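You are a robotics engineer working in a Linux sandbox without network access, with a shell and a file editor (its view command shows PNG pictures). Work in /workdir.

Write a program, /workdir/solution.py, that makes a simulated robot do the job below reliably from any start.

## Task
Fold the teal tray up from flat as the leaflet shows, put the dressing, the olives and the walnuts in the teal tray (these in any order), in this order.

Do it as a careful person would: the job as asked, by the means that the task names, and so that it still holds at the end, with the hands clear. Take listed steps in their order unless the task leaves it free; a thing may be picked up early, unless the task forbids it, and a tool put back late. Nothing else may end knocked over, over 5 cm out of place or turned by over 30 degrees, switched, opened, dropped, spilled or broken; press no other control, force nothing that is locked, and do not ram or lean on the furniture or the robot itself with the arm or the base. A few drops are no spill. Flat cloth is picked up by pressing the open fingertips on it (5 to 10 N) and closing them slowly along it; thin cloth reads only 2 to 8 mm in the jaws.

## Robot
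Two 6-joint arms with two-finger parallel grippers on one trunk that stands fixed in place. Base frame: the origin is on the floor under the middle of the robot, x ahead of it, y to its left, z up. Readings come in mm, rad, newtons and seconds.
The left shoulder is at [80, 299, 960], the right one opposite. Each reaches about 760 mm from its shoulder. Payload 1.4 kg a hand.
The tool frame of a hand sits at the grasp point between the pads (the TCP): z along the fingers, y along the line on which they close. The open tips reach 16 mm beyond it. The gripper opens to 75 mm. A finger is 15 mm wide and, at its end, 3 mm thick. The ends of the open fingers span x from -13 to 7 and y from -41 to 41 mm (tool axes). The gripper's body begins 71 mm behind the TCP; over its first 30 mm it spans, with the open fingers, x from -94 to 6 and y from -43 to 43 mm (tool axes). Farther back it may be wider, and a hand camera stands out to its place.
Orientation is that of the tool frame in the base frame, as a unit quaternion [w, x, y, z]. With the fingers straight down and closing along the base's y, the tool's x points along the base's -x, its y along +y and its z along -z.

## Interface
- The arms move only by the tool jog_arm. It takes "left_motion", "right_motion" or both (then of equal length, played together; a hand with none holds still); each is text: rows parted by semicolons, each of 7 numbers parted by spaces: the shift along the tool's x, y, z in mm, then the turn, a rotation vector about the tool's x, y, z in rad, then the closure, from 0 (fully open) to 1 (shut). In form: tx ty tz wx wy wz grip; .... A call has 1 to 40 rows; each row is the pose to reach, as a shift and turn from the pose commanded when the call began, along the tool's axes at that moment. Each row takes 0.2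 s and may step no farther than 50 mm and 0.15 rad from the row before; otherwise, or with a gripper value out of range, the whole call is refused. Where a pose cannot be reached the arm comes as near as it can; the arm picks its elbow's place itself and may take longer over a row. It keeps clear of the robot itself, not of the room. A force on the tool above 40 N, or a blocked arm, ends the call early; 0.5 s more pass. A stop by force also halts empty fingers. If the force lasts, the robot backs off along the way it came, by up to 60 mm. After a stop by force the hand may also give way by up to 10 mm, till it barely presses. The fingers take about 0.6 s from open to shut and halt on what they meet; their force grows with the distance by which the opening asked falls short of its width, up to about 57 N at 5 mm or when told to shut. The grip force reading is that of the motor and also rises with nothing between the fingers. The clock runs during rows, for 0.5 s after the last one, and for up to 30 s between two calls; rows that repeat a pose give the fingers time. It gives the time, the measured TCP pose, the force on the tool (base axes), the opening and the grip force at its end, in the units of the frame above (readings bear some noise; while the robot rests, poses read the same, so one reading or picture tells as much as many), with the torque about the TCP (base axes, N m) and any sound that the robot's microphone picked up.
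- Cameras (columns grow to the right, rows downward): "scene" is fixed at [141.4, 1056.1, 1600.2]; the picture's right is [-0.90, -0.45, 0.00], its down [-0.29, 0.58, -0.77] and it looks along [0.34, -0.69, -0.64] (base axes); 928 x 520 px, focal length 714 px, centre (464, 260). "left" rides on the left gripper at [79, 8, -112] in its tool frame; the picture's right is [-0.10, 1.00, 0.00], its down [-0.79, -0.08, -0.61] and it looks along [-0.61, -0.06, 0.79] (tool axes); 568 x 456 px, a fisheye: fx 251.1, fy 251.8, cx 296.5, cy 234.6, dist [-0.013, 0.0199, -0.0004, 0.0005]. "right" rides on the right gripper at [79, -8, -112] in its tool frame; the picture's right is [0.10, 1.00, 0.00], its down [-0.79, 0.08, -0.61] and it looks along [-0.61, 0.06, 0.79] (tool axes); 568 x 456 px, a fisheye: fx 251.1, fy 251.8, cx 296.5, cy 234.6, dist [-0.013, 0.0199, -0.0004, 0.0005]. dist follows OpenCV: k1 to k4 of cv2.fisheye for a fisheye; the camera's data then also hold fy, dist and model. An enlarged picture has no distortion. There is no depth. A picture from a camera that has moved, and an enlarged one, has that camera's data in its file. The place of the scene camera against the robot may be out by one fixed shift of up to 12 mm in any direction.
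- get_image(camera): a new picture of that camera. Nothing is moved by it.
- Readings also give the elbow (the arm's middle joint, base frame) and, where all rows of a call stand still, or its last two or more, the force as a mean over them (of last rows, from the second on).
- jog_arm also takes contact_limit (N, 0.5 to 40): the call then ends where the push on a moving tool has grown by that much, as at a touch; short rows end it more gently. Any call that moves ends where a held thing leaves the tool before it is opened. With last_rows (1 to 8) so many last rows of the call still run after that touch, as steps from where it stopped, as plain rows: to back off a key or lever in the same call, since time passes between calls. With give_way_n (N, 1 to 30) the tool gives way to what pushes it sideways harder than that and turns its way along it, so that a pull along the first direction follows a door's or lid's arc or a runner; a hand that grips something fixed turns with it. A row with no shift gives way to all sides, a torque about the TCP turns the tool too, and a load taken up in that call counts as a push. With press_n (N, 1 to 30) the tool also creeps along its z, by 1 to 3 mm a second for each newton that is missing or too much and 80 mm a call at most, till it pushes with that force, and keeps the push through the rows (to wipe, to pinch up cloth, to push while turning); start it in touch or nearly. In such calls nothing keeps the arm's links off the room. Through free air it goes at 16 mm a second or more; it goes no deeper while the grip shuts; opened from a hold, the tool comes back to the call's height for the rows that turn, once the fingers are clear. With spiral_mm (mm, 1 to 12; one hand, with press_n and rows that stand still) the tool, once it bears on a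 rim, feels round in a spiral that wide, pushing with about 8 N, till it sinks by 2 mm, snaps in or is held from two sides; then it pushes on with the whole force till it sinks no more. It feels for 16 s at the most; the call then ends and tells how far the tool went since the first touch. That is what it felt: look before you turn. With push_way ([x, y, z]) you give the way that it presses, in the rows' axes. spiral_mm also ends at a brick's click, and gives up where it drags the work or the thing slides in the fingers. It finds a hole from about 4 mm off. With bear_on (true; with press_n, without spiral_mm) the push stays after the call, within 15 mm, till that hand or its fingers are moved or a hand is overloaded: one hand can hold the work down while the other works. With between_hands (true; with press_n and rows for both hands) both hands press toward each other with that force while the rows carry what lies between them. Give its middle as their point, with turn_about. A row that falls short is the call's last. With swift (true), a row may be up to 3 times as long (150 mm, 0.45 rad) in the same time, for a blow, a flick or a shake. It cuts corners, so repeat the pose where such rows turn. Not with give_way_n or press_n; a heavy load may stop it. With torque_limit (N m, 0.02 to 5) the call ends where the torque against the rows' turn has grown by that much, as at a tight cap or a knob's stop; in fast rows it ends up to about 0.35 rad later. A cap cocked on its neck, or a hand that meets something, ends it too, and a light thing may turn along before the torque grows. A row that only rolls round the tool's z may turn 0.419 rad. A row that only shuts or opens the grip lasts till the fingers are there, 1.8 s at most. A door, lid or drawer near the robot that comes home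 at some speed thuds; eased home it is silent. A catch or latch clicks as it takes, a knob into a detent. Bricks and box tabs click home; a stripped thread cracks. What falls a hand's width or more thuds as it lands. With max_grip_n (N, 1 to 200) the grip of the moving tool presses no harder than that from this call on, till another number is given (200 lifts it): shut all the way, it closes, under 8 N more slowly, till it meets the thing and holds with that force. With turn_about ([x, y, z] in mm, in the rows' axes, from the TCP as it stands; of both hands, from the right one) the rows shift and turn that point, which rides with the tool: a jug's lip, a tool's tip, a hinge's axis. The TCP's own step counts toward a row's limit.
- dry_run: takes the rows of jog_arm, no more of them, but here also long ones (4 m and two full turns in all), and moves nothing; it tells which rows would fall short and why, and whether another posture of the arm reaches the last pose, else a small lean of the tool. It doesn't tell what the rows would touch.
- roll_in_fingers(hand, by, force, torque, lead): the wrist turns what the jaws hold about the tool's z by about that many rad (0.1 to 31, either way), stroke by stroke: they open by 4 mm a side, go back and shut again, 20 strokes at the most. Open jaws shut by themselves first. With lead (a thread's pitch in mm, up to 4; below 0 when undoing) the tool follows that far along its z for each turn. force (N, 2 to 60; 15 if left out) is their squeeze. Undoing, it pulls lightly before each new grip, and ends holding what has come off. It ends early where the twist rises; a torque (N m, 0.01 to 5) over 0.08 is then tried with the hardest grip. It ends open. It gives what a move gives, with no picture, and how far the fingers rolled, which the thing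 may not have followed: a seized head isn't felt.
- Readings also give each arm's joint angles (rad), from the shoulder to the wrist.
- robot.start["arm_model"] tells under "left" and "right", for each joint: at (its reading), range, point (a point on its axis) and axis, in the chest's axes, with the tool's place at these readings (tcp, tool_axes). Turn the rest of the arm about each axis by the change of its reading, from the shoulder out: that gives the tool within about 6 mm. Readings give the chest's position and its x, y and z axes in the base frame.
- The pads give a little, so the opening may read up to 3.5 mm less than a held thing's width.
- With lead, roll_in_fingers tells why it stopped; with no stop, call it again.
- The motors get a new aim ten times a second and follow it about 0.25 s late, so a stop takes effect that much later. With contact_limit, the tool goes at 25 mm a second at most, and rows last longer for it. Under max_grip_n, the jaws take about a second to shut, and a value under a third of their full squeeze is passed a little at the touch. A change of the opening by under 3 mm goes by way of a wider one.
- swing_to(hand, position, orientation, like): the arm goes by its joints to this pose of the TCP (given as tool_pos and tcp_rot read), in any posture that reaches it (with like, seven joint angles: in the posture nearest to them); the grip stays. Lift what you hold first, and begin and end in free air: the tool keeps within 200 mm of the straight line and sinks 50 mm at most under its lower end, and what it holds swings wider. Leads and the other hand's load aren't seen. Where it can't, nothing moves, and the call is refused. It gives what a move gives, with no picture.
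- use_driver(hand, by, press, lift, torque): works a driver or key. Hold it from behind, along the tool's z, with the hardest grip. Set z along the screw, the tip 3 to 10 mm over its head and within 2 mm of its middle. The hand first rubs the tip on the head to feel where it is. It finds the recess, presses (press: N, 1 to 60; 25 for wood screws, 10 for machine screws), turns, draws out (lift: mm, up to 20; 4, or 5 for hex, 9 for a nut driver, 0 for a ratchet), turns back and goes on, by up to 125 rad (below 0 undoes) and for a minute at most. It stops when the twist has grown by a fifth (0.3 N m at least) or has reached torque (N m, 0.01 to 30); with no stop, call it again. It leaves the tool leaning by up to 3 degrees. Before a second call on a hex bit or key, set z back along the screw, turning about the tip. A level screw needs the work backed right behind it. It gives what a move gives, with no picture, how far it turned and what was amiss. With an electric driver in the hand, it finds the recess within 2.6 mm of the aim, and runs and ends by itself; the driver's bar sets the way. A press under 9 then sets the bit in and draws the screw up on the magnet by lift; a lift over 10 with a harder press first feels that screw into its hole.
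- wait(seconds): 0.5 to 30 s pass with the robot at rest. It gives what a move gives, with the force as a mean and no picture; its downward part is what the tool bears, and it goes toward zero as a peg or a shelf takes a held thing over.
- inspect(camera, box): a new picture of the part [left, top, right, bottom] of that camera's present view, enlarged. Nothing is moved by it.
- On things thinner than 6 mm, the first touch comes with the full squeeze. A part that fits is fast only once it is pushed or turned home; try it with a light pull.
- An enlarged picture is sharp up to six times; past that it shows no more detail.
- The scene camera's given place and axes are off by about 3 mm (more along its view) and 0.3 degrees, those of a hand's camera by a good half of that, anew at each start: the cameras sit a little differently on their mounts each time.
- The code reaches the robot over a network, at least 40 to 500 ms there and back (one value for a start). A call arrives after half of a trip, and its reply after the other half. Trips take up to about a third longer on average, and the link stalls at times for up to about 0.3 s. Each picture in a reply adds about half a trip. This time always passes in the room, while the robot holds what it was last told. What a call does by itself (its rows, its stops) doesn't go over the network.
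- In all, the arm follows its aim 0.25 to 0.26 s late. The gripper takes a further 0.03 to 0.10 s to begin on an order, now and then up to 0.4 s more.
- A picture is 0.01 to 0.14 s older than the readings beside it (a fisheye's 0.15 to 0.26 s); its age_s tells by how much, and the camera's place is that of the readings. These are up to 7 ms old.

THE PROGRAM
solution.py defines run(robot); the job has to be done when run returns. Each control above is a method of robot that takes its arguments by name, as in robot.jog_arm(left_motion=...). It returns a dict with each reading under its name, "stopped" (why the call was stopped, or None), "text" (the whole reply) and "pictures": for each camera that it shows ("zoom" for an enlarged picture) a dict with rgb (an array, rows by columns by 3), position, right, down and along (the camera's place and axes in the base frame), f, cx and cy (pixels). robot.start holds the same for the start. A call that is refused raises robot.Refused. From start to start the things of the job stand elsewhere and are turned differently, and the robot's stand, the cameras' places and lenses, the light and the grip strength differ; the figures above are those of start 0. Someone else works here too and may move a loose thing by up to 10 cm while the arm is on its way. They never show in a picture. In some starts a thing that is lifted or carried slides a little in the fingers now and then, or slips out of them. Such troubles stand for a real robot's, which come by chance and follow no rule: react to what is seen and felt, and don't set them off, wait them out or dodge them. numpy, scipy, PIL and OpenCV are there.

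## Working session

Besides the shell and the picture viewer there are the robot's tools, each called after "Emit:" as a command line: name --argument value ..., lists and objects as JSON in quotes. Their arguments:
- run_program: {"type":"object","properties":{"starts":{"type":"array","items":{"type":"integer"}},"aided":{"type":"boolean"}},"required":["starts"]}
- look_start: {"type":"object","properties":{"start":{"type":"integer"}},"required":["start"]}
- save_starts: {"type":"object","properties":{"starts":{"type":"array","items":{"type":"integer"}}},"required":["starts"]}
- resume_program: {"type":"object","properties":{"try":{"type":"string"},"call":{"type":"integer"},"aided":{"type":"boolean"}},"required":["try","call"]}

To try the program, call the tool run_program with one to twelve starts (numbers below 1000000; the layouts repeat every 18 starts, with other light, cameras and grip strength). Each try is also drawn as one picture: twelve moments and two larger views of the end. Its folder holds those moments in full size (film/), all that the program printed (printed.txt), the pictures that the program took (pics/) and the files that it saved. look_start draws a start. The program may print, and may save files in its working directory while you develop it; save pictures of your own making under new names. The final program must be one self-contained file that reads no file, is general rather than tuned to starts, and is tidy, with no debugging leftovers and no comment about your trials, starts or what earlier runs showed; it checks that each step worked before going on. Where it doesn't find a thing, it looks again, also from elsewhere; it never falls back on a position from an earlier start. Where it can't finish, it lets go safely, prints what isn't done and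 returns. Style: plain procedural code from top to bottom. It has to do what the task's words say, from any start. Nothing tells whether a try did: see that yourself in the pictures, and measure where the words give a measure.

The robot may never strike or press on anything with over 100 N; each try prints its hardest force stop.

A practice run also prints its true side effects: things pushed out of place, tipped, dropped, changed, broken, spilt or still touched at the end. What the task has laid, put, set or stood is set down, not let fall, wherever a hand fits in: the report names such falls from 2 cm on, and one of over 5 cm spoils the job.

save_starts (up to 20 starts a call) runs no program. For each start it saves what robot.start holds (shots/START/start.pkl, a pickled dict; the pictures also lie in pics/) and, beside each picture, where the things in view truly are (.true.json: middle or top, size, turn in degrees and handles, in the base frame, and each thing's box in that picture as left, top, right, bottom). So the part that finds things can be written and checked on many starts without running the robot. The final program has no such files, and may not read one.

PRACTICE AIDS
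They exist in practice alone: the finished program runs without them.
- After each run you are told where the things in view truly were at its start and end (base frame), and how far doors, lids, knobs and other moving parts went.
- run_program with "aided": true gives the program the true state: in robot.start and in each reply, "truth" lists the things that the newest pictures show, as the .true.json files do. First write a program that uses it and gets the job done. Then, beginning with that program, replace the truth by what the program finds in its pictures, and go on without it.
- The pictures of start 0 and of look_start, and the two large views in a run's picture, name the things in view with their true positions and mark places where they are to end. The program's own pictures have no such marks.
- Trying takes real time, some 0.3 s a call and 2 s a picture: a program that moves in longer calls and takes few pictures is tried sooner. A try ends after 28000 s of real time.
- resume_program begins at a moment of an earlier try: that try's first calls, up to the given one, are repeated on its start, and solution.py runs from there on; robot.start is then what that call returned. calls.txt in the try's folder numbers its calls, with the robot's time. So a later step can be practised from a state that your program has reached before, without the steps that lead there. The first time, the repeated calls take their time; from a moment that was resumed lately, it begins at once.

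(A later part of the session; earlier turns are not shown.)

View /tmp/m.png

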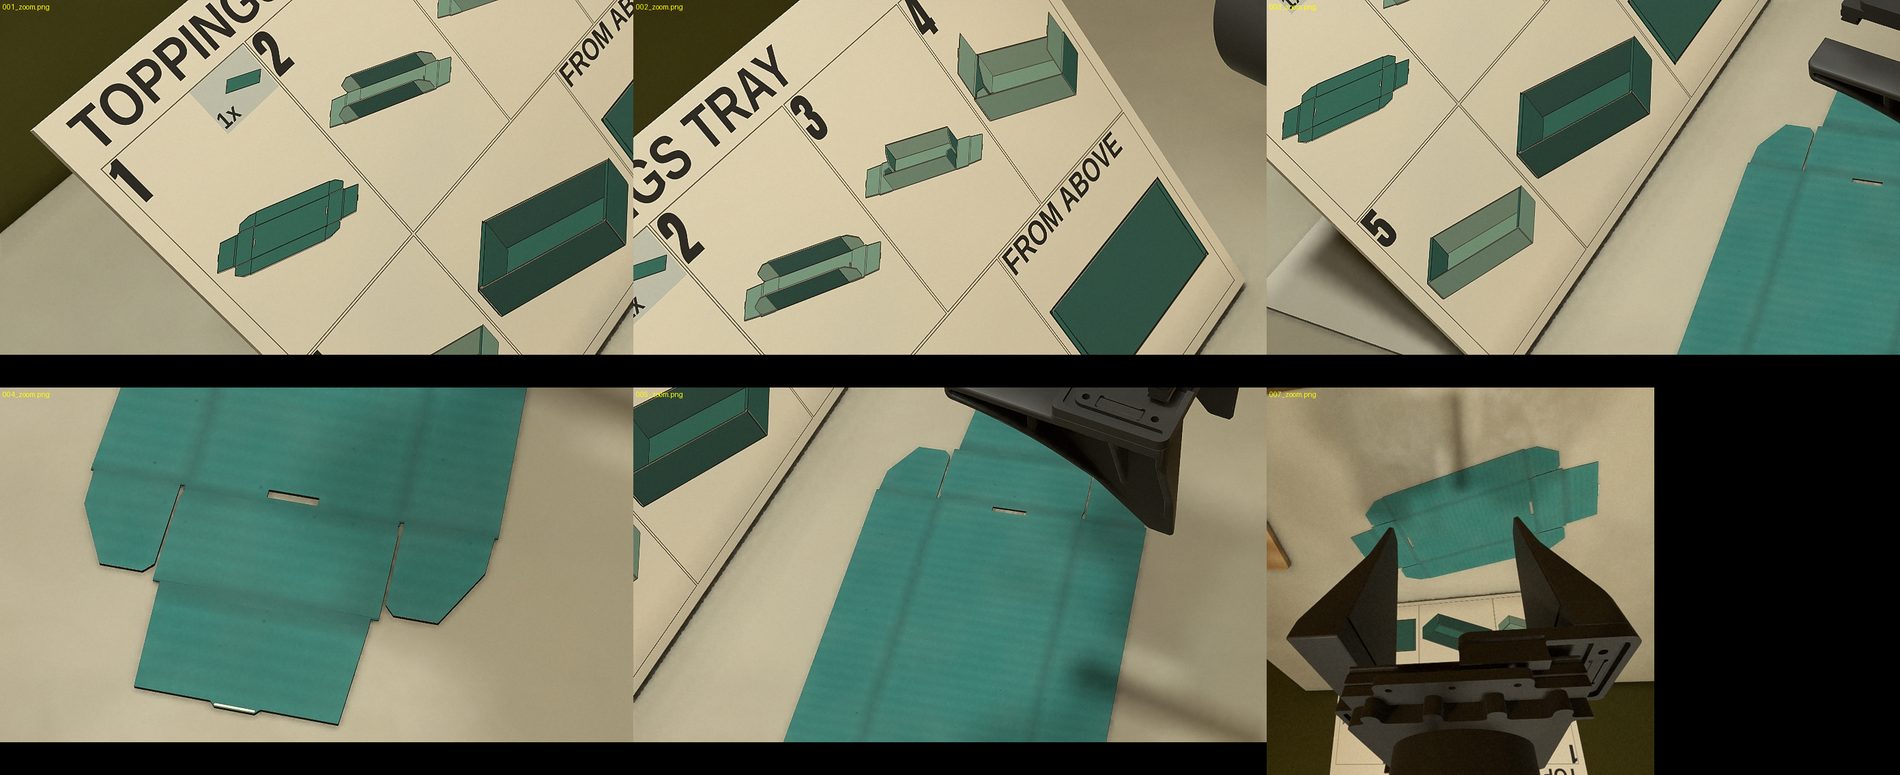

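Emit:
run_program --starts '[412,413,414,415,416,417,430,431,432,433,434,435]' --aided false

```text
start 412: the program ran to its end; ended at 809 s after 423 calls; force stops 0; side effects: none; picture: runs/106_start412/film.png
truly, at the start (base frame, mm): teal tray middle [500.0, 98.0, 741.0], turned -107.0 degrees; dressing middle [398.0, -209.0, 796.0], turned -30.0 degrees; teal tray inside top [504.0, 96.0, 742.0], turned -107.0 degrees; olives middle [429.0, -283.0, 790.0], turned -22.0 degrees; walnuts middle [459.0, -357.0, 783.0], turned -14.0 degrees; teal tray front wall middle [436.0, 118.0, 741.0], turned to -0.0 degrees (shut 90.0, open 0.0); teal tray right front ear middle [401.0, 0.0, 741.0], turned to 0.0 degrees (shut 90.0, open 0.0); teal tray right outer wall middle [462.0, -23.0, 741.0], turned to 0.0 degrees (shut 90.0, open 0.0); teal tray left front ear middle [474.0, 234.0, 741.0], turned to 0.0 degrees (shut 90.0, open 0.0); teal tray right wall top middle [455.0, -46.0, 741.0], turned to -0.0 degrees (shut 90.0, open 0.0); teal tray right inner wall middle [448.0, -67.0, 741.0], turned to -0.0 degrees (shut 90.0, open 0.0); teal tray left outer wall middle [538.0, 219.0, 741.0], turned to 0.0 degrees (shut 90.0, open 0.0); teal tray back wall middle [564.0, 78.0, 741.0], turned to -0.0 degrees (shut 90.0, open 0.0); teal tray right back ear middle [525.0, -39.0, 741.0], turned to 0.0 degrees (shut 90.0, open 0.0); teal tray left wall top middle [545.0, 241.0, 741.0], turned to -0.0 degrees (shut 90.0, open 0.0); teal tray left inner wall middle [552.0, 263.0, 741.0], turned to -0.0 degrees (shut 90.0, open 0.0)
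truly, at the end (base frame, mm): teal tray middle [366.0, 146.0, 741.0], turned -104.0 degrees; dressing middle [382.0, 195.0, 786.0], turned 11.0 degrees; teal tray inside top [370.0, 145.0, 742.0], turned -104.0 degrees; olives middle [365.0, 136.0, 780.0], turned 39.0 degrees; walnuts middle [350.0, 86.0, 773.0], turned 59.0 degrees; teal tray left wall top middle [392.0, 247.0, 783.0], turned to 88.2 degrees (shut 90.0, open 0.0); teal tray left outer wall middle [392.0, 249.0, 762.0], turned to 89.3 degrees (shut 90.0, open 0.0); teal tray left inner wall middle [391.0, 244.0, 763.0], turned to 90.8 degrees (shut 90.0, open 0.0); prep board middle [429.0, -283.0, 746.0], turned 22.0 degrees; teal tray right wall top middle [340.0, 46.0, 783.0], turned to 91.7 degrees (shut 90.0, open 0.0); teal tray right outer wall middle [340.0, 44.0, 762.0], turned to 89.3 degrees (shut 90.0, open 0.0); teal tray right inner wall middle [341.0, 49.0, 762.0], turned to 87.3 degrees (shut 90.0, open 0.0); teal tray front wall middle [321.0, 158.0, 762.0], turned to 89.5 degrees (shut 90.0, open 0.0); teal tray back wall middle [410.0, 135.0, 762.0], turned to 91.0 degrees (shut 90.0, open 0.0)
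truly, parts that move: teal tray front wall turns from 90 (shut) to 0 (open) degrees: -0 at the start, -0.1 to 153.3 on the way, 89.5 at the end; teal tray right front ear turns from 90 (shut) to 0 (open) degrees: 0 at the start, -44.8 to 172 on the way, 89.3 at the end; teal tray right outer wall turns from 90 (shut) to 0 (open) degrees: 0 at the start, -0.1 to 90.7 on the way, 89.3 at the end; teal tray left front ear turns from 90 (shut) to 0 (open) degrees: 0 at the start, -44.8 to 165.1 on the way, 89.3 at the end; teal tray right wall top turns from 90 (shut) to 0 (open) degrees: -0 at the start, -0 to 103.4 on the way, 91.7 at the end; teal tray right inner wall turns from 90 (shut) to 0 (open) degrees: -0 at the start, -0 to 107.8 on the way, 87.3 at the end; teal tray left outer wall turns from 90 (shut) to 0 (open) degrees: 0 at the start, -0.1 to 90.6 on the way, 89.3 at the end; teal tray back wall turns from 90 (shut) to 0 (open) degrees: -0 at the start, -0 to 147.8 on the way, 91 at the end

start 413: the program ran to its end; ended at 870 s after 427 calls; force stops 0; side effects: none; picture: runs/106_start413/film.png
truly, at the start (base frame, mm): teal tray middle [442.0, 24.0, 741.0], turned -36.0 degrees; dressing middle [527.0, -262.0, 796.0], turned 8.0 degrees; teal tray inside top [444.0, 27.0, 742.0], turned -36.0 degrees; olives middle [597.0, -301.0, 790.0], turned 16.0 degrees; walnuts middle [666.0, -341.0, 783.0], turned 24.0 degrees; teal tray left front ear middle [304.0, 42.0, 741.0], turned to 0.0 degrees (shut 90.0, open 0.0); teal tray left inner wall middle [302.0, 125.0, 741.0], turned to -0.0 degrees (shut 90.0, open 0.0); teal tray left wall top middle [320.0, 112.0, 741.0], turned to -0.0 degrees (shut 90.0, open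 0.0); teal tray left outer wall middle [339.0, 98.0, 741.0], turned to 0.0 degrees (shut 90.0, open 0.0); teal tray left back ear middle [381.0, 148.0, 741.0], turned to 0.0 degrees (shut 90.0, open 0.0); teal tray front wall middle [403.0, -31.0, 741.0], turned to -0.0 degrees (shut 90.0, open 0.0); teal tray back wall middle [481.0, 78.0, 741.0], turned to -0.0 degrees (shut 90.0, open 0.0); teal tray right front ear middle [503.0, -101.0, 741.0], turned to 0.0 degrees (shut 90.0, open 0.0); teal tray right outer wall middle [545.0, -50.0, 741.0], turned to 0.0 degrees (shut 90.0, open 0.0); teal tray right back ear middle [580.0, 5.0, 741.0], turned to 0.0 degrees (shut 90.0, open 0.0); teal tray right wall top middle [564.0, -64.0, 741.0], turned to -0.0 degrees (shut 90.0, open 0.0)
truly, at the end (base frame, mm): teal tray middle [376.0, 145.0, 741.0], turned -103.0 degrees; dressing middle [390.0, 195.0, 786.0], turned 71.0 degrees; teal tray inside top [380.0, 144.0, 742.0], turned -103.0 degrees; olives middle [377.0, 138.0, 780.0], turned 85.0 degrees; walnuts middle [364.0, 82.0, 773.0], turned 96.0 degrees; teal tray left wall top middle [400.0, 246.0, 783.0], turned to 91.1 degrees (shut 90.0, open 0.0); teal tray left outer wall middle [400.0, 249.0, 762.0], turned to 89.3 degrees (shut 90.0, open 0.0); teal tray left inner wall middle [399.0, 244.0, 762.0], turned to 87.9 degrees (shut 90.0, open 0.0); teal tray right wall top middle [353.0, 44.0, 783.0], turned to 90.6 degrees (shut 90.0, open 0.0); teal tray right outer wall middle [353.0, 42.0, 762.0], turned to 89.3 degrees (shut 90.0, open 0.0); teal tray right inner wall middle [354.0, 47.0, 763.0], turned to 88.4 degrees (shut 90.0, open 0.0); teal tray right front ear middle [327.0, 50.0, 760.0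], turned to 89.3 degrees (shut 90.0, open 0.0); teal tray front wall middle [332.0, 155.0, 762.0], turned to 89.7 degrees (shut 90.0, open 0.0); teal tray back wall middle [421.0, 135.0, 762.0], turned to 90.5 degrees (shut 90.0, open 0.0); prep board middle [597.0, -302.0, 746.0], turned 60.0 degrees
truly, parts that move: teal tray left front ear turns from 90 (shut) to 0 (open) degrees: 0 at the start, -24.1 to 171.4 on the way, 89.4 at the end; teal tray left inner wall turns from 90 (shut) to 0 (open) degrees: -0 at the start, -0 to 107.6 on the way, 87.9 at the end; teal tray left wall top turns from 90 (shut) to 0 (open) degrees: -0 at the start, -0 to 103.5 on the way, 91.1 at the end; teal tray left outer wall turns from 90 (shut) to 0 (open) degrees: 0 at the start, -0.1 to 90.7 on the way, 89.3 at the end; teal tray left back ear turns from 90 (shut) to 0 (open) degrees: 0 at the start, -17.8 to 153.2 on the way, 89.4 at the end; teal tray front wall turns from 90 (shut) to 0 (open) degrees: -0 at the start, -0 to 147.3 on the way, 89.7 at the end; teal tray back wall turns from 90 (shut) to 0 (open) degrees: -0 at the start, -0 to 145.2 on the way, 90.5 at the end; teal tray right front ear turns from 90 (shut) to 0 (open) degrees: 0 at the start, -24.1 to 156.9 on the way, 89.3 at the end

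start 414: the program ran to its end; ended at 866 s after 423 calls; force stops 0; side effects: none; picture: runs/106_start414/film.png
truly, at the start (base frame, mm): teal tray middle [541.0, 276.0, 741.0], turned -98.0 degrees; dressing middle [450.0, -109.0, 796.0], turned 48.0 degrees; teal tray inside top [545.0, 275.0, 742.0], turned -98.0 degrees; olives middle [528.0, -95.0, 790.0], turned 56.0 degrees; walnuts middle [607.0, -81.0, 783.0], turned 64.0 degrees; teal tray right front ear middle [460.0, 163.0, 741.0], turned to 0.0 degrees (shut 90.0, open 0.0); teal tray front wall middle [475.0, 285.0, 741.0], turned to -0.0 degrees (shut 90.0, open 0.0); teal tray right outer wall middle [524.0, 150.0, 741.0], turned to 0.0 degrees (shut 90.0, open 0.0); teal tray right wall top middle [521.0, 127.0, 741.0], turned to -0.0 degrees (shut 90.0, open 0.0); teal tray right inner wall middle [518.0, 104.0, 741.0], turned to -0.0 degrees (shut 90.0, open 0.0); teal tray right back ear middle [589.0, 145.0, 741.0], turned to 0.0 degrees (shut 90.0, open 0.0); teal tray left front ear middle [493.0, 406.0, 741.0], turned to 0.0 degrees (shut 90.0, open 0.0); prep board middle [528.0, -95.0, 746.0], turned 100.0 degrees; teal tray back wall middle [608.0, 266.0, 741.0], turned to -0.0 degrees (shut 90.0, open 0.0)
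truly, at the end (base frame, mm): teal tray middle [418.0, 186.0, 741.0], turned -106.0 degrees; dressing middle [426.0, 231.0, 786.0], turned 89.0 degrees; teal tray inside top [422.0, 185.0, 742.0], turned -106.0 degrees; olives middle [413.0, 185.0, 780.0], turned 98.0 degrees; walnuts middle [397.0, 122.0, 773.0], turned 109.0 degrees; teal tray left wall top middle [447.0, 285.0, 783.0], turned to 87.7 degrees (shut 90.0, open 0.0); teal tray left outer wall middle [448.0, 288.0, 762.0], turned to 89.3 degrees (shut 90.0, open 0.0); teal tray left inner wall middle [447.0, 283.0, 763.0], turned to 91.3 degrees (shut 90.0, open 0.0); teal tray front wall middle [374.0, 199.0, 762.0], turned to 90.6 degrees (shut 90.0, open 0.0); prep board middle [528.0, -95.0, 746.0], turned 100.0 degrees; teal tray right wall top middle [389.0, 86.0, 783.0], turned to 91.2 degrees (shut 90.0, open 0.0); teal tray right outer wall middle [389.0, 84.0, 762.0], turned to 89.3 degrees (shut 90.0, open 0.0); teal tray right inner wall middle [390.0, 89.0, 762.0], turned to 87.8 degrees (shut 90.0, open 0.0); teal tray back wall middle [462.0, 173.0, 762.0], turned to 91.0 degrees (shut 90.0, open 0.0)
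truly, parts that move: teal tray right front ear turns from 90 (shut) to 0 (open) degrees: 0 at the start, -24.4 to 163.5 on the way, 89.4 at the end; teal tray front wall turns from 90 (shut) to 0 (open) degrees: -0 at the start, -0.1 to 147.4 on the way, 90.6 at the end; teal tray right outer wall turns from 90 (shut) to 0 (open) degrees: 0 at the start, -0.1 to 90.7 on the way, 89.3 at the end; teal tray right wall top turns from 90 (shut) to 0 (open) degrees: -0 at the start, -0 to 103.7 on the way, 91.2 at the end; teal tray right inner wall turns from 90 (shut) to 0 (open) degrees: -0 at the start, -0 to 107.6 on the way, 87.8 at the end; teal tray right back ear turns from 90 (shut) to 0 (open) degrees: 0 at the start, -8.1 to 169.9 on the way, 89.4 at the end; teal tray left front ear turns from 90 (shut) to 0 (open) degrees: 0 at the start, -24.4 to 160.9 on the way, 89.4 at the end; teal tray back wall turns from 90 (shut) to 0 (open) degrees: -0 at the start, -0 to 141.2 on the way, 91 at the end

start 415: the program ran to its end; ended at 852 s after 435 calls; force stops 0; side effects: none; picture: runs/106_start415/film.png
truly, at the start (base frame, mm): teal tray middle [381.0, 89.0, 741.0], turned -50.0 degrees; dressing middle [462.0, -272.0, 796.0], turned -159.0 degrees; teal tray inside top [384.0, 91.0, 742.0], turned -50.0 degrees; olives middle [385.0, -248.0, 790.0], turned -151.0 degrees; walnuts middle [309.0, -225.0, 783.0], turned -143.0 degrees; prep board middle [385.0, -248.0, 746.0], turned -107.0 degrees; teal tray right front ear middle [411.0, -47.0, 741.0], turned to 0.0 degrees (shut 90.0, open 0.0); teal tray right inner wall middle [493.0, -43.0, 741.0], turned to -0.0 degrees (shut 90.0, open 0.0); teal tray right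 wall top middle [478.0, -26.0, 741.0], turned to -0.0 degrees (shut 90.0, open 0.0); teal tray left front ear middle [252.0, 140.0, 741.0], turned to 0.0 degrees (shut 90.0, open 0.0); teal tray right outer wall middle [463.0, -8.0, 741.0], turned to 0.0 degrees (shut 90.0, open 0.0); teal tray front wall middle [330.0, 45.0, 741.0], turned to -0.0 degrees (shut 90.0, open 0.0); teal tray left outer wall middle [299.0, 186.0, 741.0], turned to 0.0 degrees (shut 90.0, open 0.0); teal tray left wall top middle [284.0, 203.0, 741.0], turned to -0.0 degrees (shut 90.0, open 0.0); teal tray left inner wall middle [269.0, 221.0, 741.0], turned to -0.0 degrees (shut 90.0, open 0.0); teal tray left back ear middle [352.0, 224.0, 741.0], turned to 0.0 degrees (shut 90.0, open 0.0)
truly, at the end (base frame, mm): teal tray middle [364.0, 138.0, 741.0], turned -105.0 degrees; dressing middle [345.0, 71.0, 786.0], turned -113.0 degrees; teal tray inside top [368.0, 137.0, 742.0], turned -105.0 degrees; olives middle [365.0, 131.0, 780.0], turned -113.0 degrees; walnuts middle [386.0, 196.0, 773.0], turned -142.0 degrees; prep board middle [385.0, -249.0, 746.0], turned -107.0 degrees; teal tray left wall top middle [391.0, 238.0, 783.0], turned to 93.6 degrees (shut 90.0, open 0.0); teal tray left outer wall middle [391.0, 240.0, 762.0], turned to 89.3 degrees (shut 90.0, open 0.0); teal tray left inner wall middle [390.0, 235.0, 762.0], turned to 85.4 degrees (shut 90.0, open 0.0); teal tray right wall top middle [338.0, 37.0, 783.0], turned to 93.9 degrees (shut 90.0, open 0.0); teal tray right outer wall middle [337.0, 35.0, 762.0], turned to 89.3 degrees (shut 90.0, open 0.0); teal tray right inner wall middle [339.0, 40.0, 762.0], turned to 85.1 degrees (shut 90.0, open 0.0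); teal tray front wall middle [320.0, 149.0, 762.0], turned to 89.6 degrees (shut 90.0, open 0.0); teal tray back wall middle [409.0, 126.0, 762.0], turned to 90.5 degrees (shut 90.0, open 0.0)
truly, parts that move: teal tray right front ear turns from 90 (shut) to 0 (open) degrees: 0 at the start, -28.9 to 171.3 on the way, 89.4 at the end; teal tray right inner wall turns from 90 (shut) to 0 (open) degrees: -0 at the start, -0 to 108.3 on the way, 85.1 at the end; teal tray right wall top turns from 90 (shut) to 0 (open) degrees: -0 at the start, -0 to 103.3 on the way, 93.9 at the end; teal tray left front ear turns from 90 (shut) to 0 (open) degrees: 0 at the start, -28.9 to 164.3 on the way, 89.3 at the end; teal tray right outer wall turns from 90 (shut) to 0 (open) degrees: 0 at the start, -0.1 to 90.7 on the way, 89.3 at the end; teal tray front wall turns from 90 (shut) to 0 (open) degrees: -0 at the start, -0.1 to 149.9 on the way, 89.6 at the end; teal tray left outer wall turns from 90 (shut) to 0 (open) degrees: 0 at the start, -0.1 to 90.7 on the way, 89.3 at the end; teal tray left wall top turns from 90 (shut) to 0 (open) degrees: -0 at the start, -0 to 102 on the way, 93.6 at the end

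start 416: the program ran to its end; ended at 838 s after 408 calls; force stops 0; side effects: none; picture: runs/106_start416/film.png
truly, at the start (base frame, mm): teal tray middle [413.0, 118.0, 741.0], turned -82.0 degrees; dressing middle [659.0, -130.0, 796.0], turned -46.0 degrees; teal tray inside top [417.0, 118.0, 742.0], turned -82.0 degrees; olives middle [667.0, -209.0, 790.0], turned -38.0 degrees; walnuts middle [675.0, -289.0, 783.0], turned -30.0 degrees; teal tray front wall middle [347.0, 109.0, 741.0], turned to -0.0 degrees (shut 90.0, open 0.0); teal tray right front ear middle [365.0, -12.0, 741.0], turned to 0.0 degrees (shut 90.0, open 0.0); teal tray left front ear middle [332.0, 230.0, 741.0], turned to 0.0 degrees (shut 90.0, open 0.0); teal tray right outer wall middle [431.0, -8.0, 741.0], turned to 0.0 degrees (shut 90.0, open 0.0); teal tray left outer wall middle [396.0, 244.0, 741.0], turned to 0.0 degrees (shut 90.0, open 0.0); teal tray back wall middle [480.0, 127.0, 741.0], turned to -0.0 degrees (shut 90.0, open 0.0); teal tray right wall top middle [434.0, -31.0, 741.0], turned to -0.0 degrees (shut 90.0, open 0.0); teal tray left wall top middle [393.0, 267.0, 741.0], turned to -0.0 degrees (shut 90.0, open 0.0); teal tray right inner wall middle [437.0, -53.0, 741.0], turned to -0.0 degrees (shut 90.0, open 0.0); teal tray left inner wall middle [390.0, 289.0, 741.0], turned to -0.0 degrees (shut 90.0, open 0.0); teal tray right back ear middle [495.0, 5.0, 741.0], turned to 0.0 degrees (shut 90.0, open 0.0)
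truly, at the end (base frame, mm): teal tray middle [374.0, 149.0, 741.0], turned -101.0 degrees; dressing middle [362.0, 82.0, 786.0], turned 11.0 degrees; teal tray inside top [378.0, 148.0, 742.0], turned -101.0 degrees; olives middle [371.0, 140.0, 780.0], turned 26.0 degrees; walnuts middle [379.0, 203.0, 773.0], turned 41.0 degrees; teal tray left wall top middle [393.0, 251.0, 783.0], turned to 87.7 degrees (shut 90.0, open 0.0); teal tray left outer wall middle [393.0, 253.0, 762.0], turned to 89.3 degrees (shut 90.0, open 0.0); teal tray left inner wall middle [392.0, 248.0, 763.0], turned to 91.3 degrees (shut 90.0, open 0.0); teal tray right wall top middle [355.0, 47.0, 783.0], turned to 94.8 degrees (shut 90.0, open 0.0); teal tray right outer wall middle [354.0, 45.0, 762.0], turned to 89.4 degrees (shut 90.0, open 0.0); teal tray right inner wall middle [355.0, 50.0, 762.0], turned to 84.2 degrees (shut 90.0, open 0.0); teal tray right back ear middle [381.0, 42.0, 760.0], turned to 89.4 degrees (shut 90.0, open 0.0); teal tray front wall middle [329.0, 157.0, 762.0], turned to 91.1 degrees (shut 90.0, open 0.0); teal tray back wall middle [419.0, 141.0, 762.0], turned to 90.0 degrees (shut 90.0, open 0.0); prep board middle [667.0, -209.0, 746.0], turned 6.0 degrees
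truly, parts that move: teal tray front wall turns from 90 (shut) to 0 (open) degrees: -0 at the start, -0.1 to 148.5 on the way, 91.1 at the end; teal tray right front ear turns from 90 (shut) to 0 (open) degrees: 0 at the start, -27.5 to 153.9 on the way, 89.4 at the end; teal tray left front ear turns from 90 (shut) to 0 (open) degrees: 0 at the start, -27.5 to 166.9 on the way, 89.4 at the end; teal tray right outer wall turns from 90 (shut) to 0 (open) degrees: 0 at the start, 0 to 90.7 on the way, 89.4 at the end; teal tray left outer wall turns from 90 (shut) to 0 (open) degrees: 0 at the start, 0 to 90.7 on the way, 89.3 at the end; teal tray back wall turns from 90 (shut) to 0 (open) degrees: -0 at the start, -0 to 145.8 on the way, 90 at the end; teal tray right wall top turns from 90 (shut) to 0 (open) degrees: -0 at the start, -0 to 103.6 on the way, 94.8 at the end; teal tray left wall top turns from 90 (shut) to 0 (open) degrees: -0 at the start, -0 to 101.2 on the way, 87.7 at the end

start 417: the program ran to its end; ended at 797 s after 396 calls; force stops 0; side effects: none; picture: runs/106_start417/film.png
truly, at the start (base frame, mm): teal tray middle [507.0, 178.0, 741.0], turned -122.0 degrees; dressing middle [542.0, -125.0, 796.0], turned -127.0 degrees; teal tray inside top [511.0, 176.0, 742.0], turned -122.0 degrees; olives middle [464.0, -145.0, 790.0], turned -119.0 degrees; walnuts middle [387.0, -165.0, 783.0], turned -111.0 degrees; teal tray right front ear middle [387.0, 109.0, 741.0], turned to 0.0 degrees (shut 90.0, open 0.0); teal tray front wall middle [450.0, 214.0, 741.0], turned to -0.0 degrees (shut 90.0, open 0.0); teal tray right outer wall middle [439.0, 71.0, 741.0], turned to 0.0 degrees (shut 90.0, open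 0.0); teal tray right wall top middle [427.0, 51.0, 741.0], turned to -0.0 degrees (shut 90.0, open 0.0); teal tray right inner wall middle [415.0, 32.0, 741.0], turned to -0.0 degrees (shut 90.0, open 0.0); teal tray left front ear middle [517.0, 317.0, 741.0], turned to 0.0 degrees (shut 90.0, open 0.0); teal tray right back ear middle [497.0, 40.0, 741.0], turned to 0.0 degrees (shut 90.0, open 0.0); teal tray back wall middle [564.0, 142.0, 741.0], turned to -0.0 degrees (shut 90.0, open 0.0); teal tray left outer wall middle [575.0, 286.0, 741.0], turned to 0.0 degrees (shut 90.0, open 0.0); teal tray left wall top middle [587.0, 305.0, 741.0], turned to -0.0 degrees (shut 90.0, open 0.0); teal tray left inner wall middle [600.0, 324.0, 741.0], turned to -0.0 degrees (shut 90.0, open 0.0)
truly, at the end (base frame, mm): teal tray middle [382.0, 142.0, 741.0], turned -102.0 degrees; dressing middle [368.0, 72.0, 786.0], turned -77.0 degrees; teal tray inside top [386.0, 141.0, 742.0], turned -102.0 degrees; olives middle [381.0, 136.0, 780.0], turned -71.0 degrees; walnuts middle [391.0, 193.0, 773.0], turned -71.0 degrees; teal tray left wall top middle [403.0, 243.0, 783.0], turned to 87.1 degrees (shut 90.0, open 0.0); prep board middle [464.0, -145.0, 746.0], turned -75.0 degrees; teal tray left outer wall middle [403.0, 246.0, 762.0], turned to 89.3 degrees (shut 90.0, open 0.0); teal tray left inner wall middle [402.0, 241.0, 763.0], turned to 91.9 degrees (shut 90.0, open 0.0); teal tray right wall top middle [361.0, 40.0, 783.0], turned to 88.7 degrees (shut 90.0, open 0.0); teal tray right outer wall middle [361.0, 38.0, 762.0], turned to 89.3 degrees (shut 90.0, open 0.0); teal tray right inner wall middle [362.0, 43.0, 763.0], turned to 90.3 degrees (shut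 90.0, open 0.0); teal tray right back ear middle [387.0, 35.0, 760.0], turned to 89.3 degrees (shut 90.0, open 0.0); teal tray front wall middle [337.0, 151.0, 762.0], turned to 89.8 degrees (shut 90.0, open 0.0); teal tray back wall middle [427.0, 133.0, 762.0], turned to 89.9 degrees (shut 90.0, open 0.0)
truly, parts that move: teal tray right front ear turns from 90 (shut) to 0 (open) degrees: 0 at the start, -33.4 to 151 on the way, 89.3 at the end; teal tray front wall turns from 90 (shut) to 0 (open) degrees: -0 at the start, -0.7 to 150.8 on the way, 89.8 at the end; teal tray right outer wall turns from 90 (shut) to 0 (open) degrees: 0 at the start, -0.1 to 90.7 on the way, 89.3 at the end; teal tray right wall top turns from 90 (shut) to 0 (open) degrees: -0 at the start, -0 to 103.4 on the way, 88.7 at the end; teal tray right inner wall turns from 90 (shut) to 0 (open) degrees: -0 at the start, -0 to 106.3 on the way, 90.3 at the end; teal tray left front ear turns from 90 (shut) to 0 (open) degrees: 0 at the start, -33.4 to 169.9 on the way, 89.3 at the end; teal tray right back ear turns from 90 (shut) to 0 (open) degrees: 0 at the start, -20.2 to 171.8 on the way, 89.3 at the end; teal tray back wall turns from 90 (shut) to 0 (open) degrees: -0 at the start, -0 to 146 on the way, 89.9 at the end

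start 430: the program ran to its end; ended at 823 s after 415 calls; force stops 0; side effects: none; picture: runs/106_start430/film.png
truly, at the start (base frame, mm): teal tray middle [500.0, 98.0, 741.0], turned -107.0 degrees; dressing middle [398.0, -209.0, 796.0], turned -30.0 degrees; teal tray inside top [504.0, 96.0, 742.0], turned -107.0 degrees; olives middle [429.0, -283.0, 790.0], turned -22.0 degrees; walnuts middle [459.0, -357.0, 783.0], turned -14.0 degrees; teal tray right front ear middle [401.0, 0.0, 741.0], turned to 0.0 degrees (shut 90.0, open 0.0); prep board middle [429.0, -283.0, 746.0], turned 22.0 degrees; teal tray front wall middle [436.0, 118.0, 741.0], turned to -0.0 degrees (shut 90.0, open 0.0); teal tray right inner wall middle [448.0, -67.0, 741.0], turned to -0.0 degrees (shut 90.0, open 0.0); teal tray right outer wall middle [462.0, -23.0, 741.0], turned to 0.0 degrees (shut 90.0, open 0.0); teal tray right wall top middle [455.0, -46.0, 741.0], turned to -0.0 degrees (shut 90.0, open 0.0); teal tray left front ear middle [474.0, 234.0, 741.0], turned to 0.0 degrees (shut 90.0, open 0.0); teal tray right back ear middle [525.0, -39.0, 741.0], turned to 0.0 degrees (shut 90.0, open 0.0); teal tray back wall middle [564.0, 78.0, 741.0], turned to -0.0 degrees (shut 90.0, open 0.0); teal tray left outer wall middle [538.0, 219.0, 741.0], turned to 0.0 degrees (shut 90.0, open 0.0); teal tray left wall top middle [545.0, 241.0, 741.0], turned to -0.0 degrees (shut 90.0, open 0.0)
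truly, at the end (base frame, mm): teal tray middle [367.0, 156.0, 741.0], turned -104.0 degrees; dressing middle [383.0, 205.0, 786.0], turned 12.0 degrees; teal tray inside top [371.0, 155.0, 742.0], turned -104.0 degrees; olives middle [366.0, 150.0, 780.0], turned 35.0 degrees; walnuts middle [349.0, 91.0, 773.0], turned 58.0 degrees; teal tray left wall top middle [393.0, 257.0, 783.0], turned to 89.9 degrees (shut 90.0, open 0.0); teal tray left outer wall middle [394.0, 259.0, 762.0], turned to 89.3 degrees (shut 90.0, open 0.0); teal tray left inner wall middle [392.0, 254.0, 763.0], turned to 89.1 degrees (shut 90.0, open 0.0); prep board middle [429.0, -284.0, 746.0], turned 22.0 degrees; teal tray right wall top middle [341.0, 56.0, 783.0], turned to 93.4 degrees (shut 90.0, open 0.0); teal tray right outer wall middle [341.0, 54.0, 762.0], turned to 89.3 degrees (shut 90.0, open 0.0); teal tray front wall middle [323.0, 168.0, 762.0], turned to 90.1 degrees (shut 90.0, open 0.0); teal tray right back ear middle [367.0, 49.0, 760.0], turned to 89.4 degrees (shut 90.0, open 0.0); teal tray right inner wall middle [342.0, 59.0, 762.0], turned to 85.6 degrees (shut 90.0, open 0.0); teal tray right front ear middle [315.0, 63.0, 760.0], turned to 89.4 degrees (shut 90.0, open 0.0); teal tray back wall middle [412.0, 145.0, 762.0], turned to 90.4 degrees (shut 90.0, open 0.0)
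truly, parts that move: teal tray right front ear turns from 90 (shut) to 0 (open) degrees: 0 at the start, -45.6 to 165.3 on the way, 89.4 at the end; teal tray front wall turns from 90 (shut) to 0 (open) degrees: -0 at the start, -0.1 to 153.4 on the way, 90.1 at the end; teal tray right inner wall turns from 90 (shut) to 0 (open) degrees: -0 at the start, -0 to 106.6 on the way, 85.6 at the end; teal tray right outer wall turns from 90 (shut) to 0 (open) degrees: 0 at the start, 0 to 90.7 on the way, 89.3 at the end; teal tray right wall top turns from 90 (shut) to 0 (open) degrees: -0 at the start, -0 to 103.6 on the way, 93.4 at the end; teal tray left front ear turns from 90 (shut) to 0 (open) degrees: 0 at the start, -45.6 to 162 on the way, 89.4 at the end; teal tray right back ear turns from 90 (shut) to 0 (open) degrees: 0 at the start, -8.9 to 169.8 on the way, 89.4 at the end; teal tray back wall turns from 90 (shut) to 0 (open) degrees: -0 at the start, -0 to 141.7 on the way, 90.4 at the end

start 431: the program ran to its end; ended at 838 s after 445 calls; force stops 0; side effects: none; picture: runs/106_start431/film.png
truly, at the start (base frame, mm): teal tray middle [442.0, 24.0, 741.0], turned -36.0 degrees; dressing middle [527.0, -262.0, 796.0], turned 8.0 degrees; teal tray inside top [444.0, 27.0, 742.0], turned -36.0 degrees; olives middle [597.0, -301.0, 790.0], turned 16.0 degrees; walnuts middle [666.0, -341.0, 783.0], turned 24.0 degrees; teal tray left front ear middle [304.0, 42.0, 741.0], turned to 0.0 degrees (shut 90.0, open 0.0); teal tray left wall top middle [320.0, 112.0, 741.0], turned to -0.0 degrees (shut 90.0, open 0.0); teal tray left inner wall middle [302.0, 125.0, 741.0], turned to -0.0 degrees (shut 90.0, open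 0.0); teal tray left outer wall middle [339.0, 98.0, 741.0], turned to 0.0 degrees (shut 90.0, open 0.0); teal tray front wall middle [403.0, -31.0, 741.0], turned to -0.0 degrees (shut 90.0, open 0.0); teal tray left back ear middle [381.0, 148.0, 741.0], turned to 0.0 degrees (shut 90.0, open 0.0); teal tray back wall middle [481.0, 78.0, 741.0], turned to -0.0 degrees (shut 90.0, open 0.0); teal tray right front ear middle [503.0, -101.0, 741.0], turned to 0.0 degrees (shut 90.0, open 0.0); teal tray right outer wall middle [545.0, -50.0, 741.0], turned to 0.0 degrees (shut 90.0, open 0.0); teal tray right back ear middle [580.0, 5.0, 741.0], turned to 0.0 degrees (shut 90.0, open 0.0); teal tray right wall top middle [564.0, -64.0, 741.0], turned to -0.0 degrees (shut 90.0, open 0.0)
truly, at the end (base frame, mm): teal tray middle [369.0, 145.0, 741.0], turned -103.0 degrees; dressing middle [378.0, 207.0, 786.0], turned 74.0 degrees; teal tray inside top [373.0, 144.0, 742.0], turned -103.0 degrees; olives middle [370.0, 158.0, 780.0], turned 95.0 degrees; walnuts middle [355.0, 71.0, 773.0], turned 93.0 degrees; teal tray left wall top middle [392.0, 246.0, 783.0], turned to 86.8 degrees (shut 90.0, open 0.0); teal tray left outer wall middle [392.0, 249.0, 762.0], turned to 89.3 degrees (shut 90.0, open 0.0); teal tray left inner wall middle [391.0, 244.0, 763.0], turned to 92.2 degrees (shut 90.0, open 0.0); teal tray right wall top middle [347.0, 44.0, 783.0], turned to 89.4 degrees (shut 90.0, open 0.0); teal tray right outer wall middle [346.0, 42.0, 762.0], turned to 89.4 degrees (shut 90.0, open 0.0); teal tray right inner wall middle [347.0, 46.0, 763.0], turned to 90.4 degrees (shut 90.0, open 0.0); teal tray right front ear middle [321.0, 50.0, 760.0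], turned to 89.4 degrees (shut 90.0, open 0.0); teal tray front wall middle [324.0, 155.0, 762.0], turned to 90.5 degrees (shut 90.0, open 0.0); teal tray back wall middle [414.0, 135.0, 762.0], turned to 90.7 degrees (shut 90.0, open 0.0); prep board middle [597.0, -301.0, 746.0], turned 60.0 degrees
truly, parts that move: teal tray left front ear turns from 90 (shut) to 0 (open) degrees: 0 at the start, -18.3 to 169 on the way, 89.4 at the end; teal tray left wall top turns from 90 (shut) to 0 (open) degrees: -0 at the start, -0 to 103.6 on the way, 86.8 at the end; teal tray left inner wall turns from 90 (shut) to 0 (open) degrees: -0 at the start, -0 to 108.2 on the way, 92.2 at the end; teal tray left outer wall turns from 90 (shut) to 0 (open) degrees: 0 at the start, -0.1 to 90.7 on the way, 89.3 at the end; teal tray front wall turns from 90 (shut) to 0 (open) degrees: -0 at the start, -0.1 to 145.4 on the way, 90.5 at the end; teal tray left back ear turns from 90 (shut) to 0 (open) degrees: 0 at the start, -24.5 to 162.3 on the way, 89.4 at the end; teal tray back wall turns from 90 (shut) to 0 (open) degrees: -0 at the start, -0 to 147.5 on the way, 90.7 at the end; teal tray right front ear turns from 90 (shut) to 0 (open) degrees: 0 at the start, -18.3 to 165.4 on the way, 89.4 at the end

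start 432: the program ran to its end; ended at 824 s after 435 calls; force stops 0; side effects: none; picture: runs/106_start432/film.png
truly, at the start (base frame, mm): teal tray middle [541.0, 275.0, 741.0], turned -98.0 degrees; dressing middle [450.0, -109.0, 796.0], turned 48.0 degrees; teal tray inside top [545.0, 275.0, 742.0], turned -98.0 degrees; olives middle [528.0, -95.0, 790.0], turned 56.0 degrees; walnuts middle [607.0, -81.0, 783.0], turned 64.0 degrees; teal tray right front ear middle [460.0, 163.0, 741.0], turned to 0.0 degrees (shut 90.0, open 0.0); teal tray front wall middle [475.0, 285.0, 741.0], turned to -0.0 degrees (shut 90.0, open 0.0); teal tray right outer wall middle [524.0, 150.0, 741.0], turned to 0.0 degrees (shut 90.0, open 0.0); teal tray right wall top middle [521.0, 127.0, 741.0], turned to -0.0 degrees (shut 90.0, open 0.0); teal tray right inner wall middle [518.0, 104.0, 741.0], turned to -0.0 degrees (shut 90.0, open 0.0); teal tray left front ear middle [494.0, 406.0, 741.0], turned to 0.0 degrees (shut 90.0, open 0.0); teal tray right back ear middle [589.0, 145.0, 741.0], turned to 0.0 degrees (shut 90.0, open 0.0); teal tray back wall middle [608.0, 266.0, 741.0], turned to -0.0 degrees (shut 90.0, open 0.0); teal tray left outer wall middle [559.0, 401.0, 741.0], turned to 0.0 degrees (shut 90.0, open 0.0); teal tray left wall top middle [562.0, 424.0, 741.0], turned to -0.0 degrees (shut 90.0, open 0.0); teal tray left inner wall middle [565.0, 447.0, 741.0], turned to -0.0 degrees (shut 90.0, open 0.0)
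truly, at the end (base frame, mm): teal tray middle [427.0, 179.0, 741.0], turned -105.0 degrees; dressing middle [433.0, 225.0, 786.0], turned 90.0 degrees; teal tray inside top [430.0, 178.0, 742.0], turned -105.0 degrees; olives middle [422.0, 169.0, 780.0], turned 100.0 degrees; walnuts middle [411.0, 113.0, 773.0], turned 110.0 degrees; teal tray left wall top middle [454.0, 279.0, 783.0], turned to 88.1 degrees (shut 90.0, open 0.0); teal tray left outer wall middle [454.0, 281.0, 762.0], turned to 89.3 degrees (shut 90.0, open 0.0); teal tray left inner wall middle [453.0, 276.0, 763.0], turned to 90.9 degrees (shut 90.0, open 0.0); teal tray front wall middle [382.0, 191.0, 762.0], turned to 89.6 degrees (shut 90.0, open 0.0); teal tray right wall top middle [399.0, 78.0, 783.0], turned to 88.1 degrees (shut 90.0, open 0.0); prep board middle [528.0, -95.0, 746.0], turned 100.0 degrees; teal tray right outer wall middle [399.0, 76.0, 762.0], turned to 89.3 degrees (shut 90.0, open 0.0); teal tray right inner wall middle [400.0, 81.0, 763.0], turned to 90.9 degrees (shut 90.0, open 0.0); teal tray back wall middle [471.0, 167.0, 762.0], turned to 91.2 degrees (shut 90.0, open 0.0)
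truly, parts that move: teal tray right front ear turns from 90 (shut) to 0 (open) degrees: 0 at the start, -27.7 to 157.8 on the way, 89.3 at the end; teal tray front wall turns from 90 (shut) to 0 (open) degrees: -0 at the start, -0 to 149.5 on the way, 89.6 at the end; teal tray right outer wall turns from 90 (shut) to 0 (open) degrees: 0 at the start, -0.1 to 90.6 on the way, 89.3 at the end; teal tray right wall top turns from 90 (shut) to 0 (open) degrees: -0 at the start, -0 to 103.5 on the way, 88.1 at the end; teal tray right inner wall turns from 90 (shut) to 0 (open) degrees: -0 at the start, -0 to 100.1 on the way, 90.9 at the end; teal tray left front ear turns from 90 (shut) to 0 (open) degrees: 0 at the start, -27.7 to 165.3 on the way, 89.3 at the end; teal tray right back ear turns from 90 (shut) to 0 (open) degrees: 0 at the start, -21.6 to 168.4 on the way, 89.4 at the end; teal tray back wall turns from 90 (shut) to 0 (open) degrees: -0 at the start, -0 to 146.5 on the way, 91.2 at the end

start 433: the program ran to its end; ended at 837 s after 450 calls; force stops 0; side effects: none; picture: runs/106_start433/film.png
truly, at the start (base frame, mm): teal tray middle [381.0, 89.0, 741.0], turned -50.0 degrees; dressing middle [462.0, -272.0, 796.0], turned -159.0 degrees; teal tray inside top [384.0, 91.0, 742.0], turned -50.0 degrees; olives middle [385.0, -248.0, 790.0], turned -151.0 degrees; walnuts middle [309.0, -225.0, 783.0], turned -143.0 degrees; teal tray front wall middle [330.0, 45.0, 741.0], turned to -0.0 degrees (shut 90.0, open 0.0); teal tray left front ear middle [252.0, 140.0, 741.0], turned to 0.0 degrees (shut 90.0, open 0.0); teal tray left outer wall middle [299.0, 186.0, 741.0], turned to 0.0 degrees (shut 90.0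, open 0.0); teal tray back wall middle [433.0, 132.0, 741.0], turned to -0.0 degrees (shut 90.0, open 0.0); teal tray left wall top middle [284.0, 203.0, 741.0], turned to -0.0 degrees (shut 90.0, open 0.0); prep board middle [385.0, -248.0, 746.0], turned -107.0 degrees; teal tray left back ear middle [352.0, 224.0, 741.0], turned to 0.0 degrees (shut 90.0, open 0.0); teal tray left inner wall middle [269.0, 221.0, 741.0], turned to -0.0 degrees (shut 90.0, open 0.0); teal tray right front ear middle [411.0, -47.0, 741.0], turned to 0.0 degrees (shut 90.0, open 0.0); teal tray right outer wall middle [463.0, -8.0, 741.0], turned to 0.0 degrees (shut 90.0, open 0.0); teal tray right wall top middle [478.0, -26.0, 741.0], turned to -0.0 degrees (shut 90.0, open 0.0)
truly, at the end (base frame, mm): teal tray middle [355.0, 124.0, 741.0], turned -108.0 degrees; dressing middle [492.0, -283.0, 776.0], turned -80.0 degrees; teal tray inside top [359.0, 123.0, 742.0], turned -108.0 degrees; olives middle [358.0, 117.0, 780.0], turned -117.0 degrees; walnuts middle [383.0, 180.0, 773.0], turned -144.0 degrees; prep board middle [386.0, -249.0, 746.0], turned -107.0 degrees; teal tray left wall top middle [387.0, 223.0, 783.0], turned to 90.7 degrees (shut 90.0, open 0.0); teal tray left outer wall middle [387.0, 225.0, 762.0], turned to 89.3 degrees (shut 90.0, open 0.0); teal tray left inner wall middle [386.0, 220.0, 763.0], turned to 88.3 degrees (shut 90.0, open 0.0); teal tray right back ear middle [350.0, 17.0, 761.0], turned to 89.3 degrees (shut 90.0, open 0.0); teal tray front wall middle [311.0, 138.0, 762.0], turned to 89.8 degrees (shut 90.0, open 0.0); teal tray right wall top middle [324.0, 25.0, 783.0], turned to 97.6 degrees (shut 90.0, open 0.0); teal tray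 right outer wall middle [323.0, 23.0, 762.0], turned to 89.4 degrees (shut 90.0, open 0.0); teal tray right inner wall middle [324.0, 28.0, 762.0], turned to 81.4 degrees (shut 90.0, open 0.0); teal tray back wall middle [399.0, 110.0, 762.0], turned to 88.6 degrees (shut 90.0, open 0.0)
truly, parts that move: teal tray front wall turns from 90 (shut) to 0 (open) degrees: -0 at the start, -0.1 to 145.8 on the way, 89.8 at the end; teal tray left front ear turns from 90 (shut) to 0 (open) degrees: 0 at the start, -19.9 to 167.4 on the way, 89.3 at the end; teal tray left outer wall turns from 90 (shut) to 0 (open) degrees: 0 at the start, -0.1 to 90.7 on the way, 89.3 at the end; teal tray back wall turns from 90 (shut) to 0 (open) degrees: -0 at the start, -0 to 145.9 on the way, 88.6 at the end; teal tray left wall top turns from 90 (shut) to 0 (open) degrees: -0 at the start, -0 to 103.5 on the way, 90.7 at the end; teal tray left back ear turns from 90 (shut) to 0 (open) degrees: 0 at the start, -19.8 to 164.2 on the way, 89.3 at the end; teal tray left inner wall turns from 90 (shut) to 0 (open) degrees: -0 at the start, -0 to 107.7 on the way, 88.3 at the end; teal tray right front ear turns from 90 (shut) to 0 (open) degrees: 0 at the start, -19.9 to 164.6 on the way, 89.4 at the end
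Not done: putting in the dressing (the dressing found no room in the tray)

start 434: the program ran to its end; ended at 766 s after 397 calls; force stops 0; side effects: none; picture: runs/106_start434/film.png
truly, at the start (base frame, mm): teal tray middle [413.0, 118.0, 741.0], turned -82.0 degrees; dressing middle [659.0, -130.0, 796.0], turned -46.0 degrees; teal tray inside top [417.0, 118.0, 742.0], turned -82.0 degrees; olives middle [667.0, -209.0, 790.0], turned -38.0 degrees; walnuts middle [675.0, -289.0, 783.0], turned -30.0 degrees; teal tray front wall middle [347.0, 109.0, 741.0], turned to -0.0 degrees (shut 90.0, open 0.0); teal tray left front ear middle [332.0, 230.0, 741.0], turned to 0.0 degrees (shut 90.0, open 0.0); teal tray left outer wall middle [396.0, 244.0, 741.0], turned to 0.0 degrees (shut 90.0, open 0.0); teal tray left wall top middle [393.0, 267.0, 741.0], turned to -0.0 degrees (shut 90.0, open 0.0); teal tray left inner wall middle [390.0, 289.0, 741.0], turned to -0.0 degrees (shut 90.0, open 0.0); teal tray right front ear middle [365.0, -12.0, 741.0], turned to 0.0 degrees (shut 90.0, open 0.0); teal tray back wall middle [480.0, 127.0, 741.0], turned to -0.0 degrees (shut 90.0, open 0.0); teal tray left back ear middle [461.0, 248.0, 741.0], turned to 0.0 degrees (shut 90.0, open 0.0); teal tray right outer wall middle [431.0, -8.0, 741.0], turned to 0.0 degrees (shut 90.0, open 0.0); teal tray right wall top middle [434.0, -31.0, 741.0], turned to -0.0 degrees (shut 90.0, open 0.0); teal tray right back ear middle [495.0, 5.0, 741.0], turned to 0.0 degrees (shut 90.0, open 0.0)
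truly, at the end (base frame, mm): teal tray middle [378.0, 141.0, 741.0], turned -103.0 degrees; dressing middle [365.0, 80.0, 786.0], turned 7.0 degrees; teal tray inside top [382.0, 140.0, 742.0], turned -103.0 degrees; olives middle [375.0, 133.0, 780.0], turned 23.0 degrees; walnuts middle [385.0, 194.0, 773.0], turned 39.0 degrees; teal tray left wall top middle [401.0, 242.0, 783.0], turned to 89.4 degrees (shut 90.0, open 0.0); teal tray left outer wall middle [402.0, 244.0, 762.0], turned to 89.3 degrees (shut 90.0, open 0.0); teal tray left inner wall middle [401.0, 239.0, 763.0], turned to 89.6 degrees (shut 90.0, open 0.0); teal tray right wall top middle [355.0, 40.0, 783.0], turned to 87.8 degrees (shut 90.0, open 0.0); teal tray right outer wall middle [354.0, 38.0, 762.0], turned to 89.3 degrees (shut 90.0, open 0.0); teal tray right inner wall middle [356.0, 43.0, 763.0], turned to 91.2 degrees (shut 90.0, open 0.0); teal tray front wall middle [333.0, 151.0, 762.0], turned to 90.5 degrees (shut 90.0, open 0.0); teal tray back wall middle [423.0, 131.0, 762.0], turned to 90.7 degrees (shut 90.0, open 0.0); prep board middle [667.0, -209.0, 746.0], turned 6.0 degrees
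truly, parts that move: teal tray front wall turns from 90 (shut) to 0 (open) degrees: -0 at the start, -0.2 to 147.5 on the way, 90.5 at the end; teal tray left front ear turns from 90 (shut) to 0 (open) degrees: 0 at the start, -24.6 to 166.9 on the way, 89.4 at the end; teal tray left outer wall turns from 90 (shut) to 0 (open) degrees: 0 at the start, 0 to 90.6 on the way, 89.3 at the end; teal tray left wall top turns from 90 (shut) to 0 (open) degrees: -0 at the start, -0 to 101.3 on the way, 89.4 at the end; teal tray left inner wall turns from 90 (shut) to 0 (open) degrees: -0 at the start, -0 to 108.3 on the way, 89.6 at the end; teal tray right front ear turns from 90 (shut) to 0 (open) degrees: 0 at the start, -24.6 to 153.7 on the way, 89.4 at the end; teal tray back wall turns from 90 (shut) to 0 (open) degrees: -0 at the start, -0 to 142.3 on the way, 90.7 at the end; teal tray left back ear turns from 90 (shut) to 0 (open) degrees: 0 at the start, -10.1 to 156.8 on the way, 89.4 at the end

start 435: the program ran to its end; ended at 833 s after 428 calls; force stops 0; side effects: none; picture: runs/106_start435/film.png
truly, at the start (base frame, mm): teal tray middle [507.0, 178.0, 741.0], turned -122.0 degrees; dressing middle [542.0, -125.0, 796.0], turned -127.0 degrees; teal tray inside top [511.0, 176.0, 742.0], turned -122.0 degrees; olives middle [464.0, -145.0, 790.0], turned -119.0 degrees; walnuts middle [387.0, -165.0, 783.0], turned -111.0 degrees; teal tray right front ear middle [387.0, 109.0, 741.0], turned to 0.0 degrees (shut 90.0, open 0.0); teal tray front wall middle [450.0, 214.0, 741.0], turned to -0.0 degrees (shut 90.0, open 0.0); teal tray right outer wall middle [439.0, 71.0, 741.0], turned to 0.0 degrees (shut 90.0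, open 0.0); teal tray right wall top middle [427.0, 51.0, 741.0], turned to -0.0 degrees (shut 90.0, open 0.0); teal tray right inner wall middle [415.0, 32.0, 741.0], turned to -0.0 degrees (shut 90.0, open 0.0); teal tray right back ear middle [497.0, 40.0, 741.0], turned to 0.0 degrees (shut 90.0, open 0.0); teal tray left front ear middle [517.0, 317.0, 741.0], turned to 0.0 degrees (shut 90.0, open 0.0); teal tray back wall middle [564.0, 142.0, 741.0], turned to -0.0 degrees (shut 90.0, open 0.0); prep board middle [464.0, -145.0, 746.0], turned -75.0 degrees; teal tray left outer wall middle [575.0, 286.0, 741.0], turned to 0.0 degrees (shut 90.0, open 0.0); teal tray left wall top middle [587.0, 305.0, 741.0], turned to -0.0 degrees (shut 90.0, open 0.0)
truly, at the end (base frame, mm): teal tray middle [382.0, 140.0, 741.0], turned -101.0 degrees; dressing middle [368.0, 71.0, 786.0], turned -76.0 degrees; teal tray inside top [386.0, 140.0, 742.0], turned -101.0 degrees; olives middle [375.0, 137.0, 780.0], turned -70.0 degrees; walnuts middle [387.0, 194.0, 773.0], turned -73.0 degrees; teal tray left wall top middle [401.0, 242.0, 783.0], turned to 87.8 degrees (shut 90.0, open 0.0); prep board middle [464.0, -144.0, 746.0], turned -75.0 degrees; teal tray left outer wall middle [402.0, 245.0, 762.0], turned to 89.3 degrees (shut 90.0, open 0.0); teal tray left inner wall middle [401.0, 240.0, 763.0], turned to 91.1 degrees (shut 90.0, open 0.0); teal tray right wall top middle [363.0, 38.0, 783.0], turned to 88.3 degrees (shut 90.0, open 0.0); teal tray right outer wall middle [363.0, 36.0, 762.0], turned to 89.3 degrees (shut 90.0, open 0.0); teal tray right inner wall middle [364.0, 41.0, 763.0], turned to 90.7 degrees (shut 90.0, open 0.0); teal tray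 right back ear middle [390.0, 34.0, 760.0], turned to 89.3 degrees (shut 90.0, open 0.0); teal tray front wall middle [337.0, 149.0, 762.0], turned to 90.1 degrees (shut 90.0, open 0.0); teal tray back wall middle [428.0, 132.0, 762.0], turned to 89.9 degrees (shut 90.0, open 0.0)
truly, parts that move: teal tray right front ear turns from 90 (shut) to 0 (open) degrees: 0 at the start, -40.6 to 154 on the way, 89.4 at the end; teal tray front wall turns from 90 (shut) to 0 (open) degrees: -0 at the start, -0.1 to 152.3 on the way, 90.1 at the end; teal tray right outer wall turns from 90 (shut) to 0 (open) degrees: 0 at the start, -0.1 to 90.7 on the way, 89.3 at the end; teal tray right wall top turns from 90 (shut) to 0 (open) degrees: -0 at the start, -0 to 103.5 on the way, 88.3 at the end; teal tray right inner wall turns from 90 (shut) to 0 (open) degrees: -0 at the start, -0 to 108.2 on the way, 90.7 at the end; teal tray right back ear turns from 90 (shut) to 0 (open) degrees: 0 at the start, -12.5 to 169.7 on the way, 89.3 at the end; teal tray left front ear turns from 90 (shut) to 0 (open) degrees: 0 at the start, -40.6 to 166.5 on the way, 89.4 at the end; teal tray back wall turns from 90 (shut) to 0 (open) degrees: -0 at the start, -0 to 143.4 on the way, 89.9 at the end
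```

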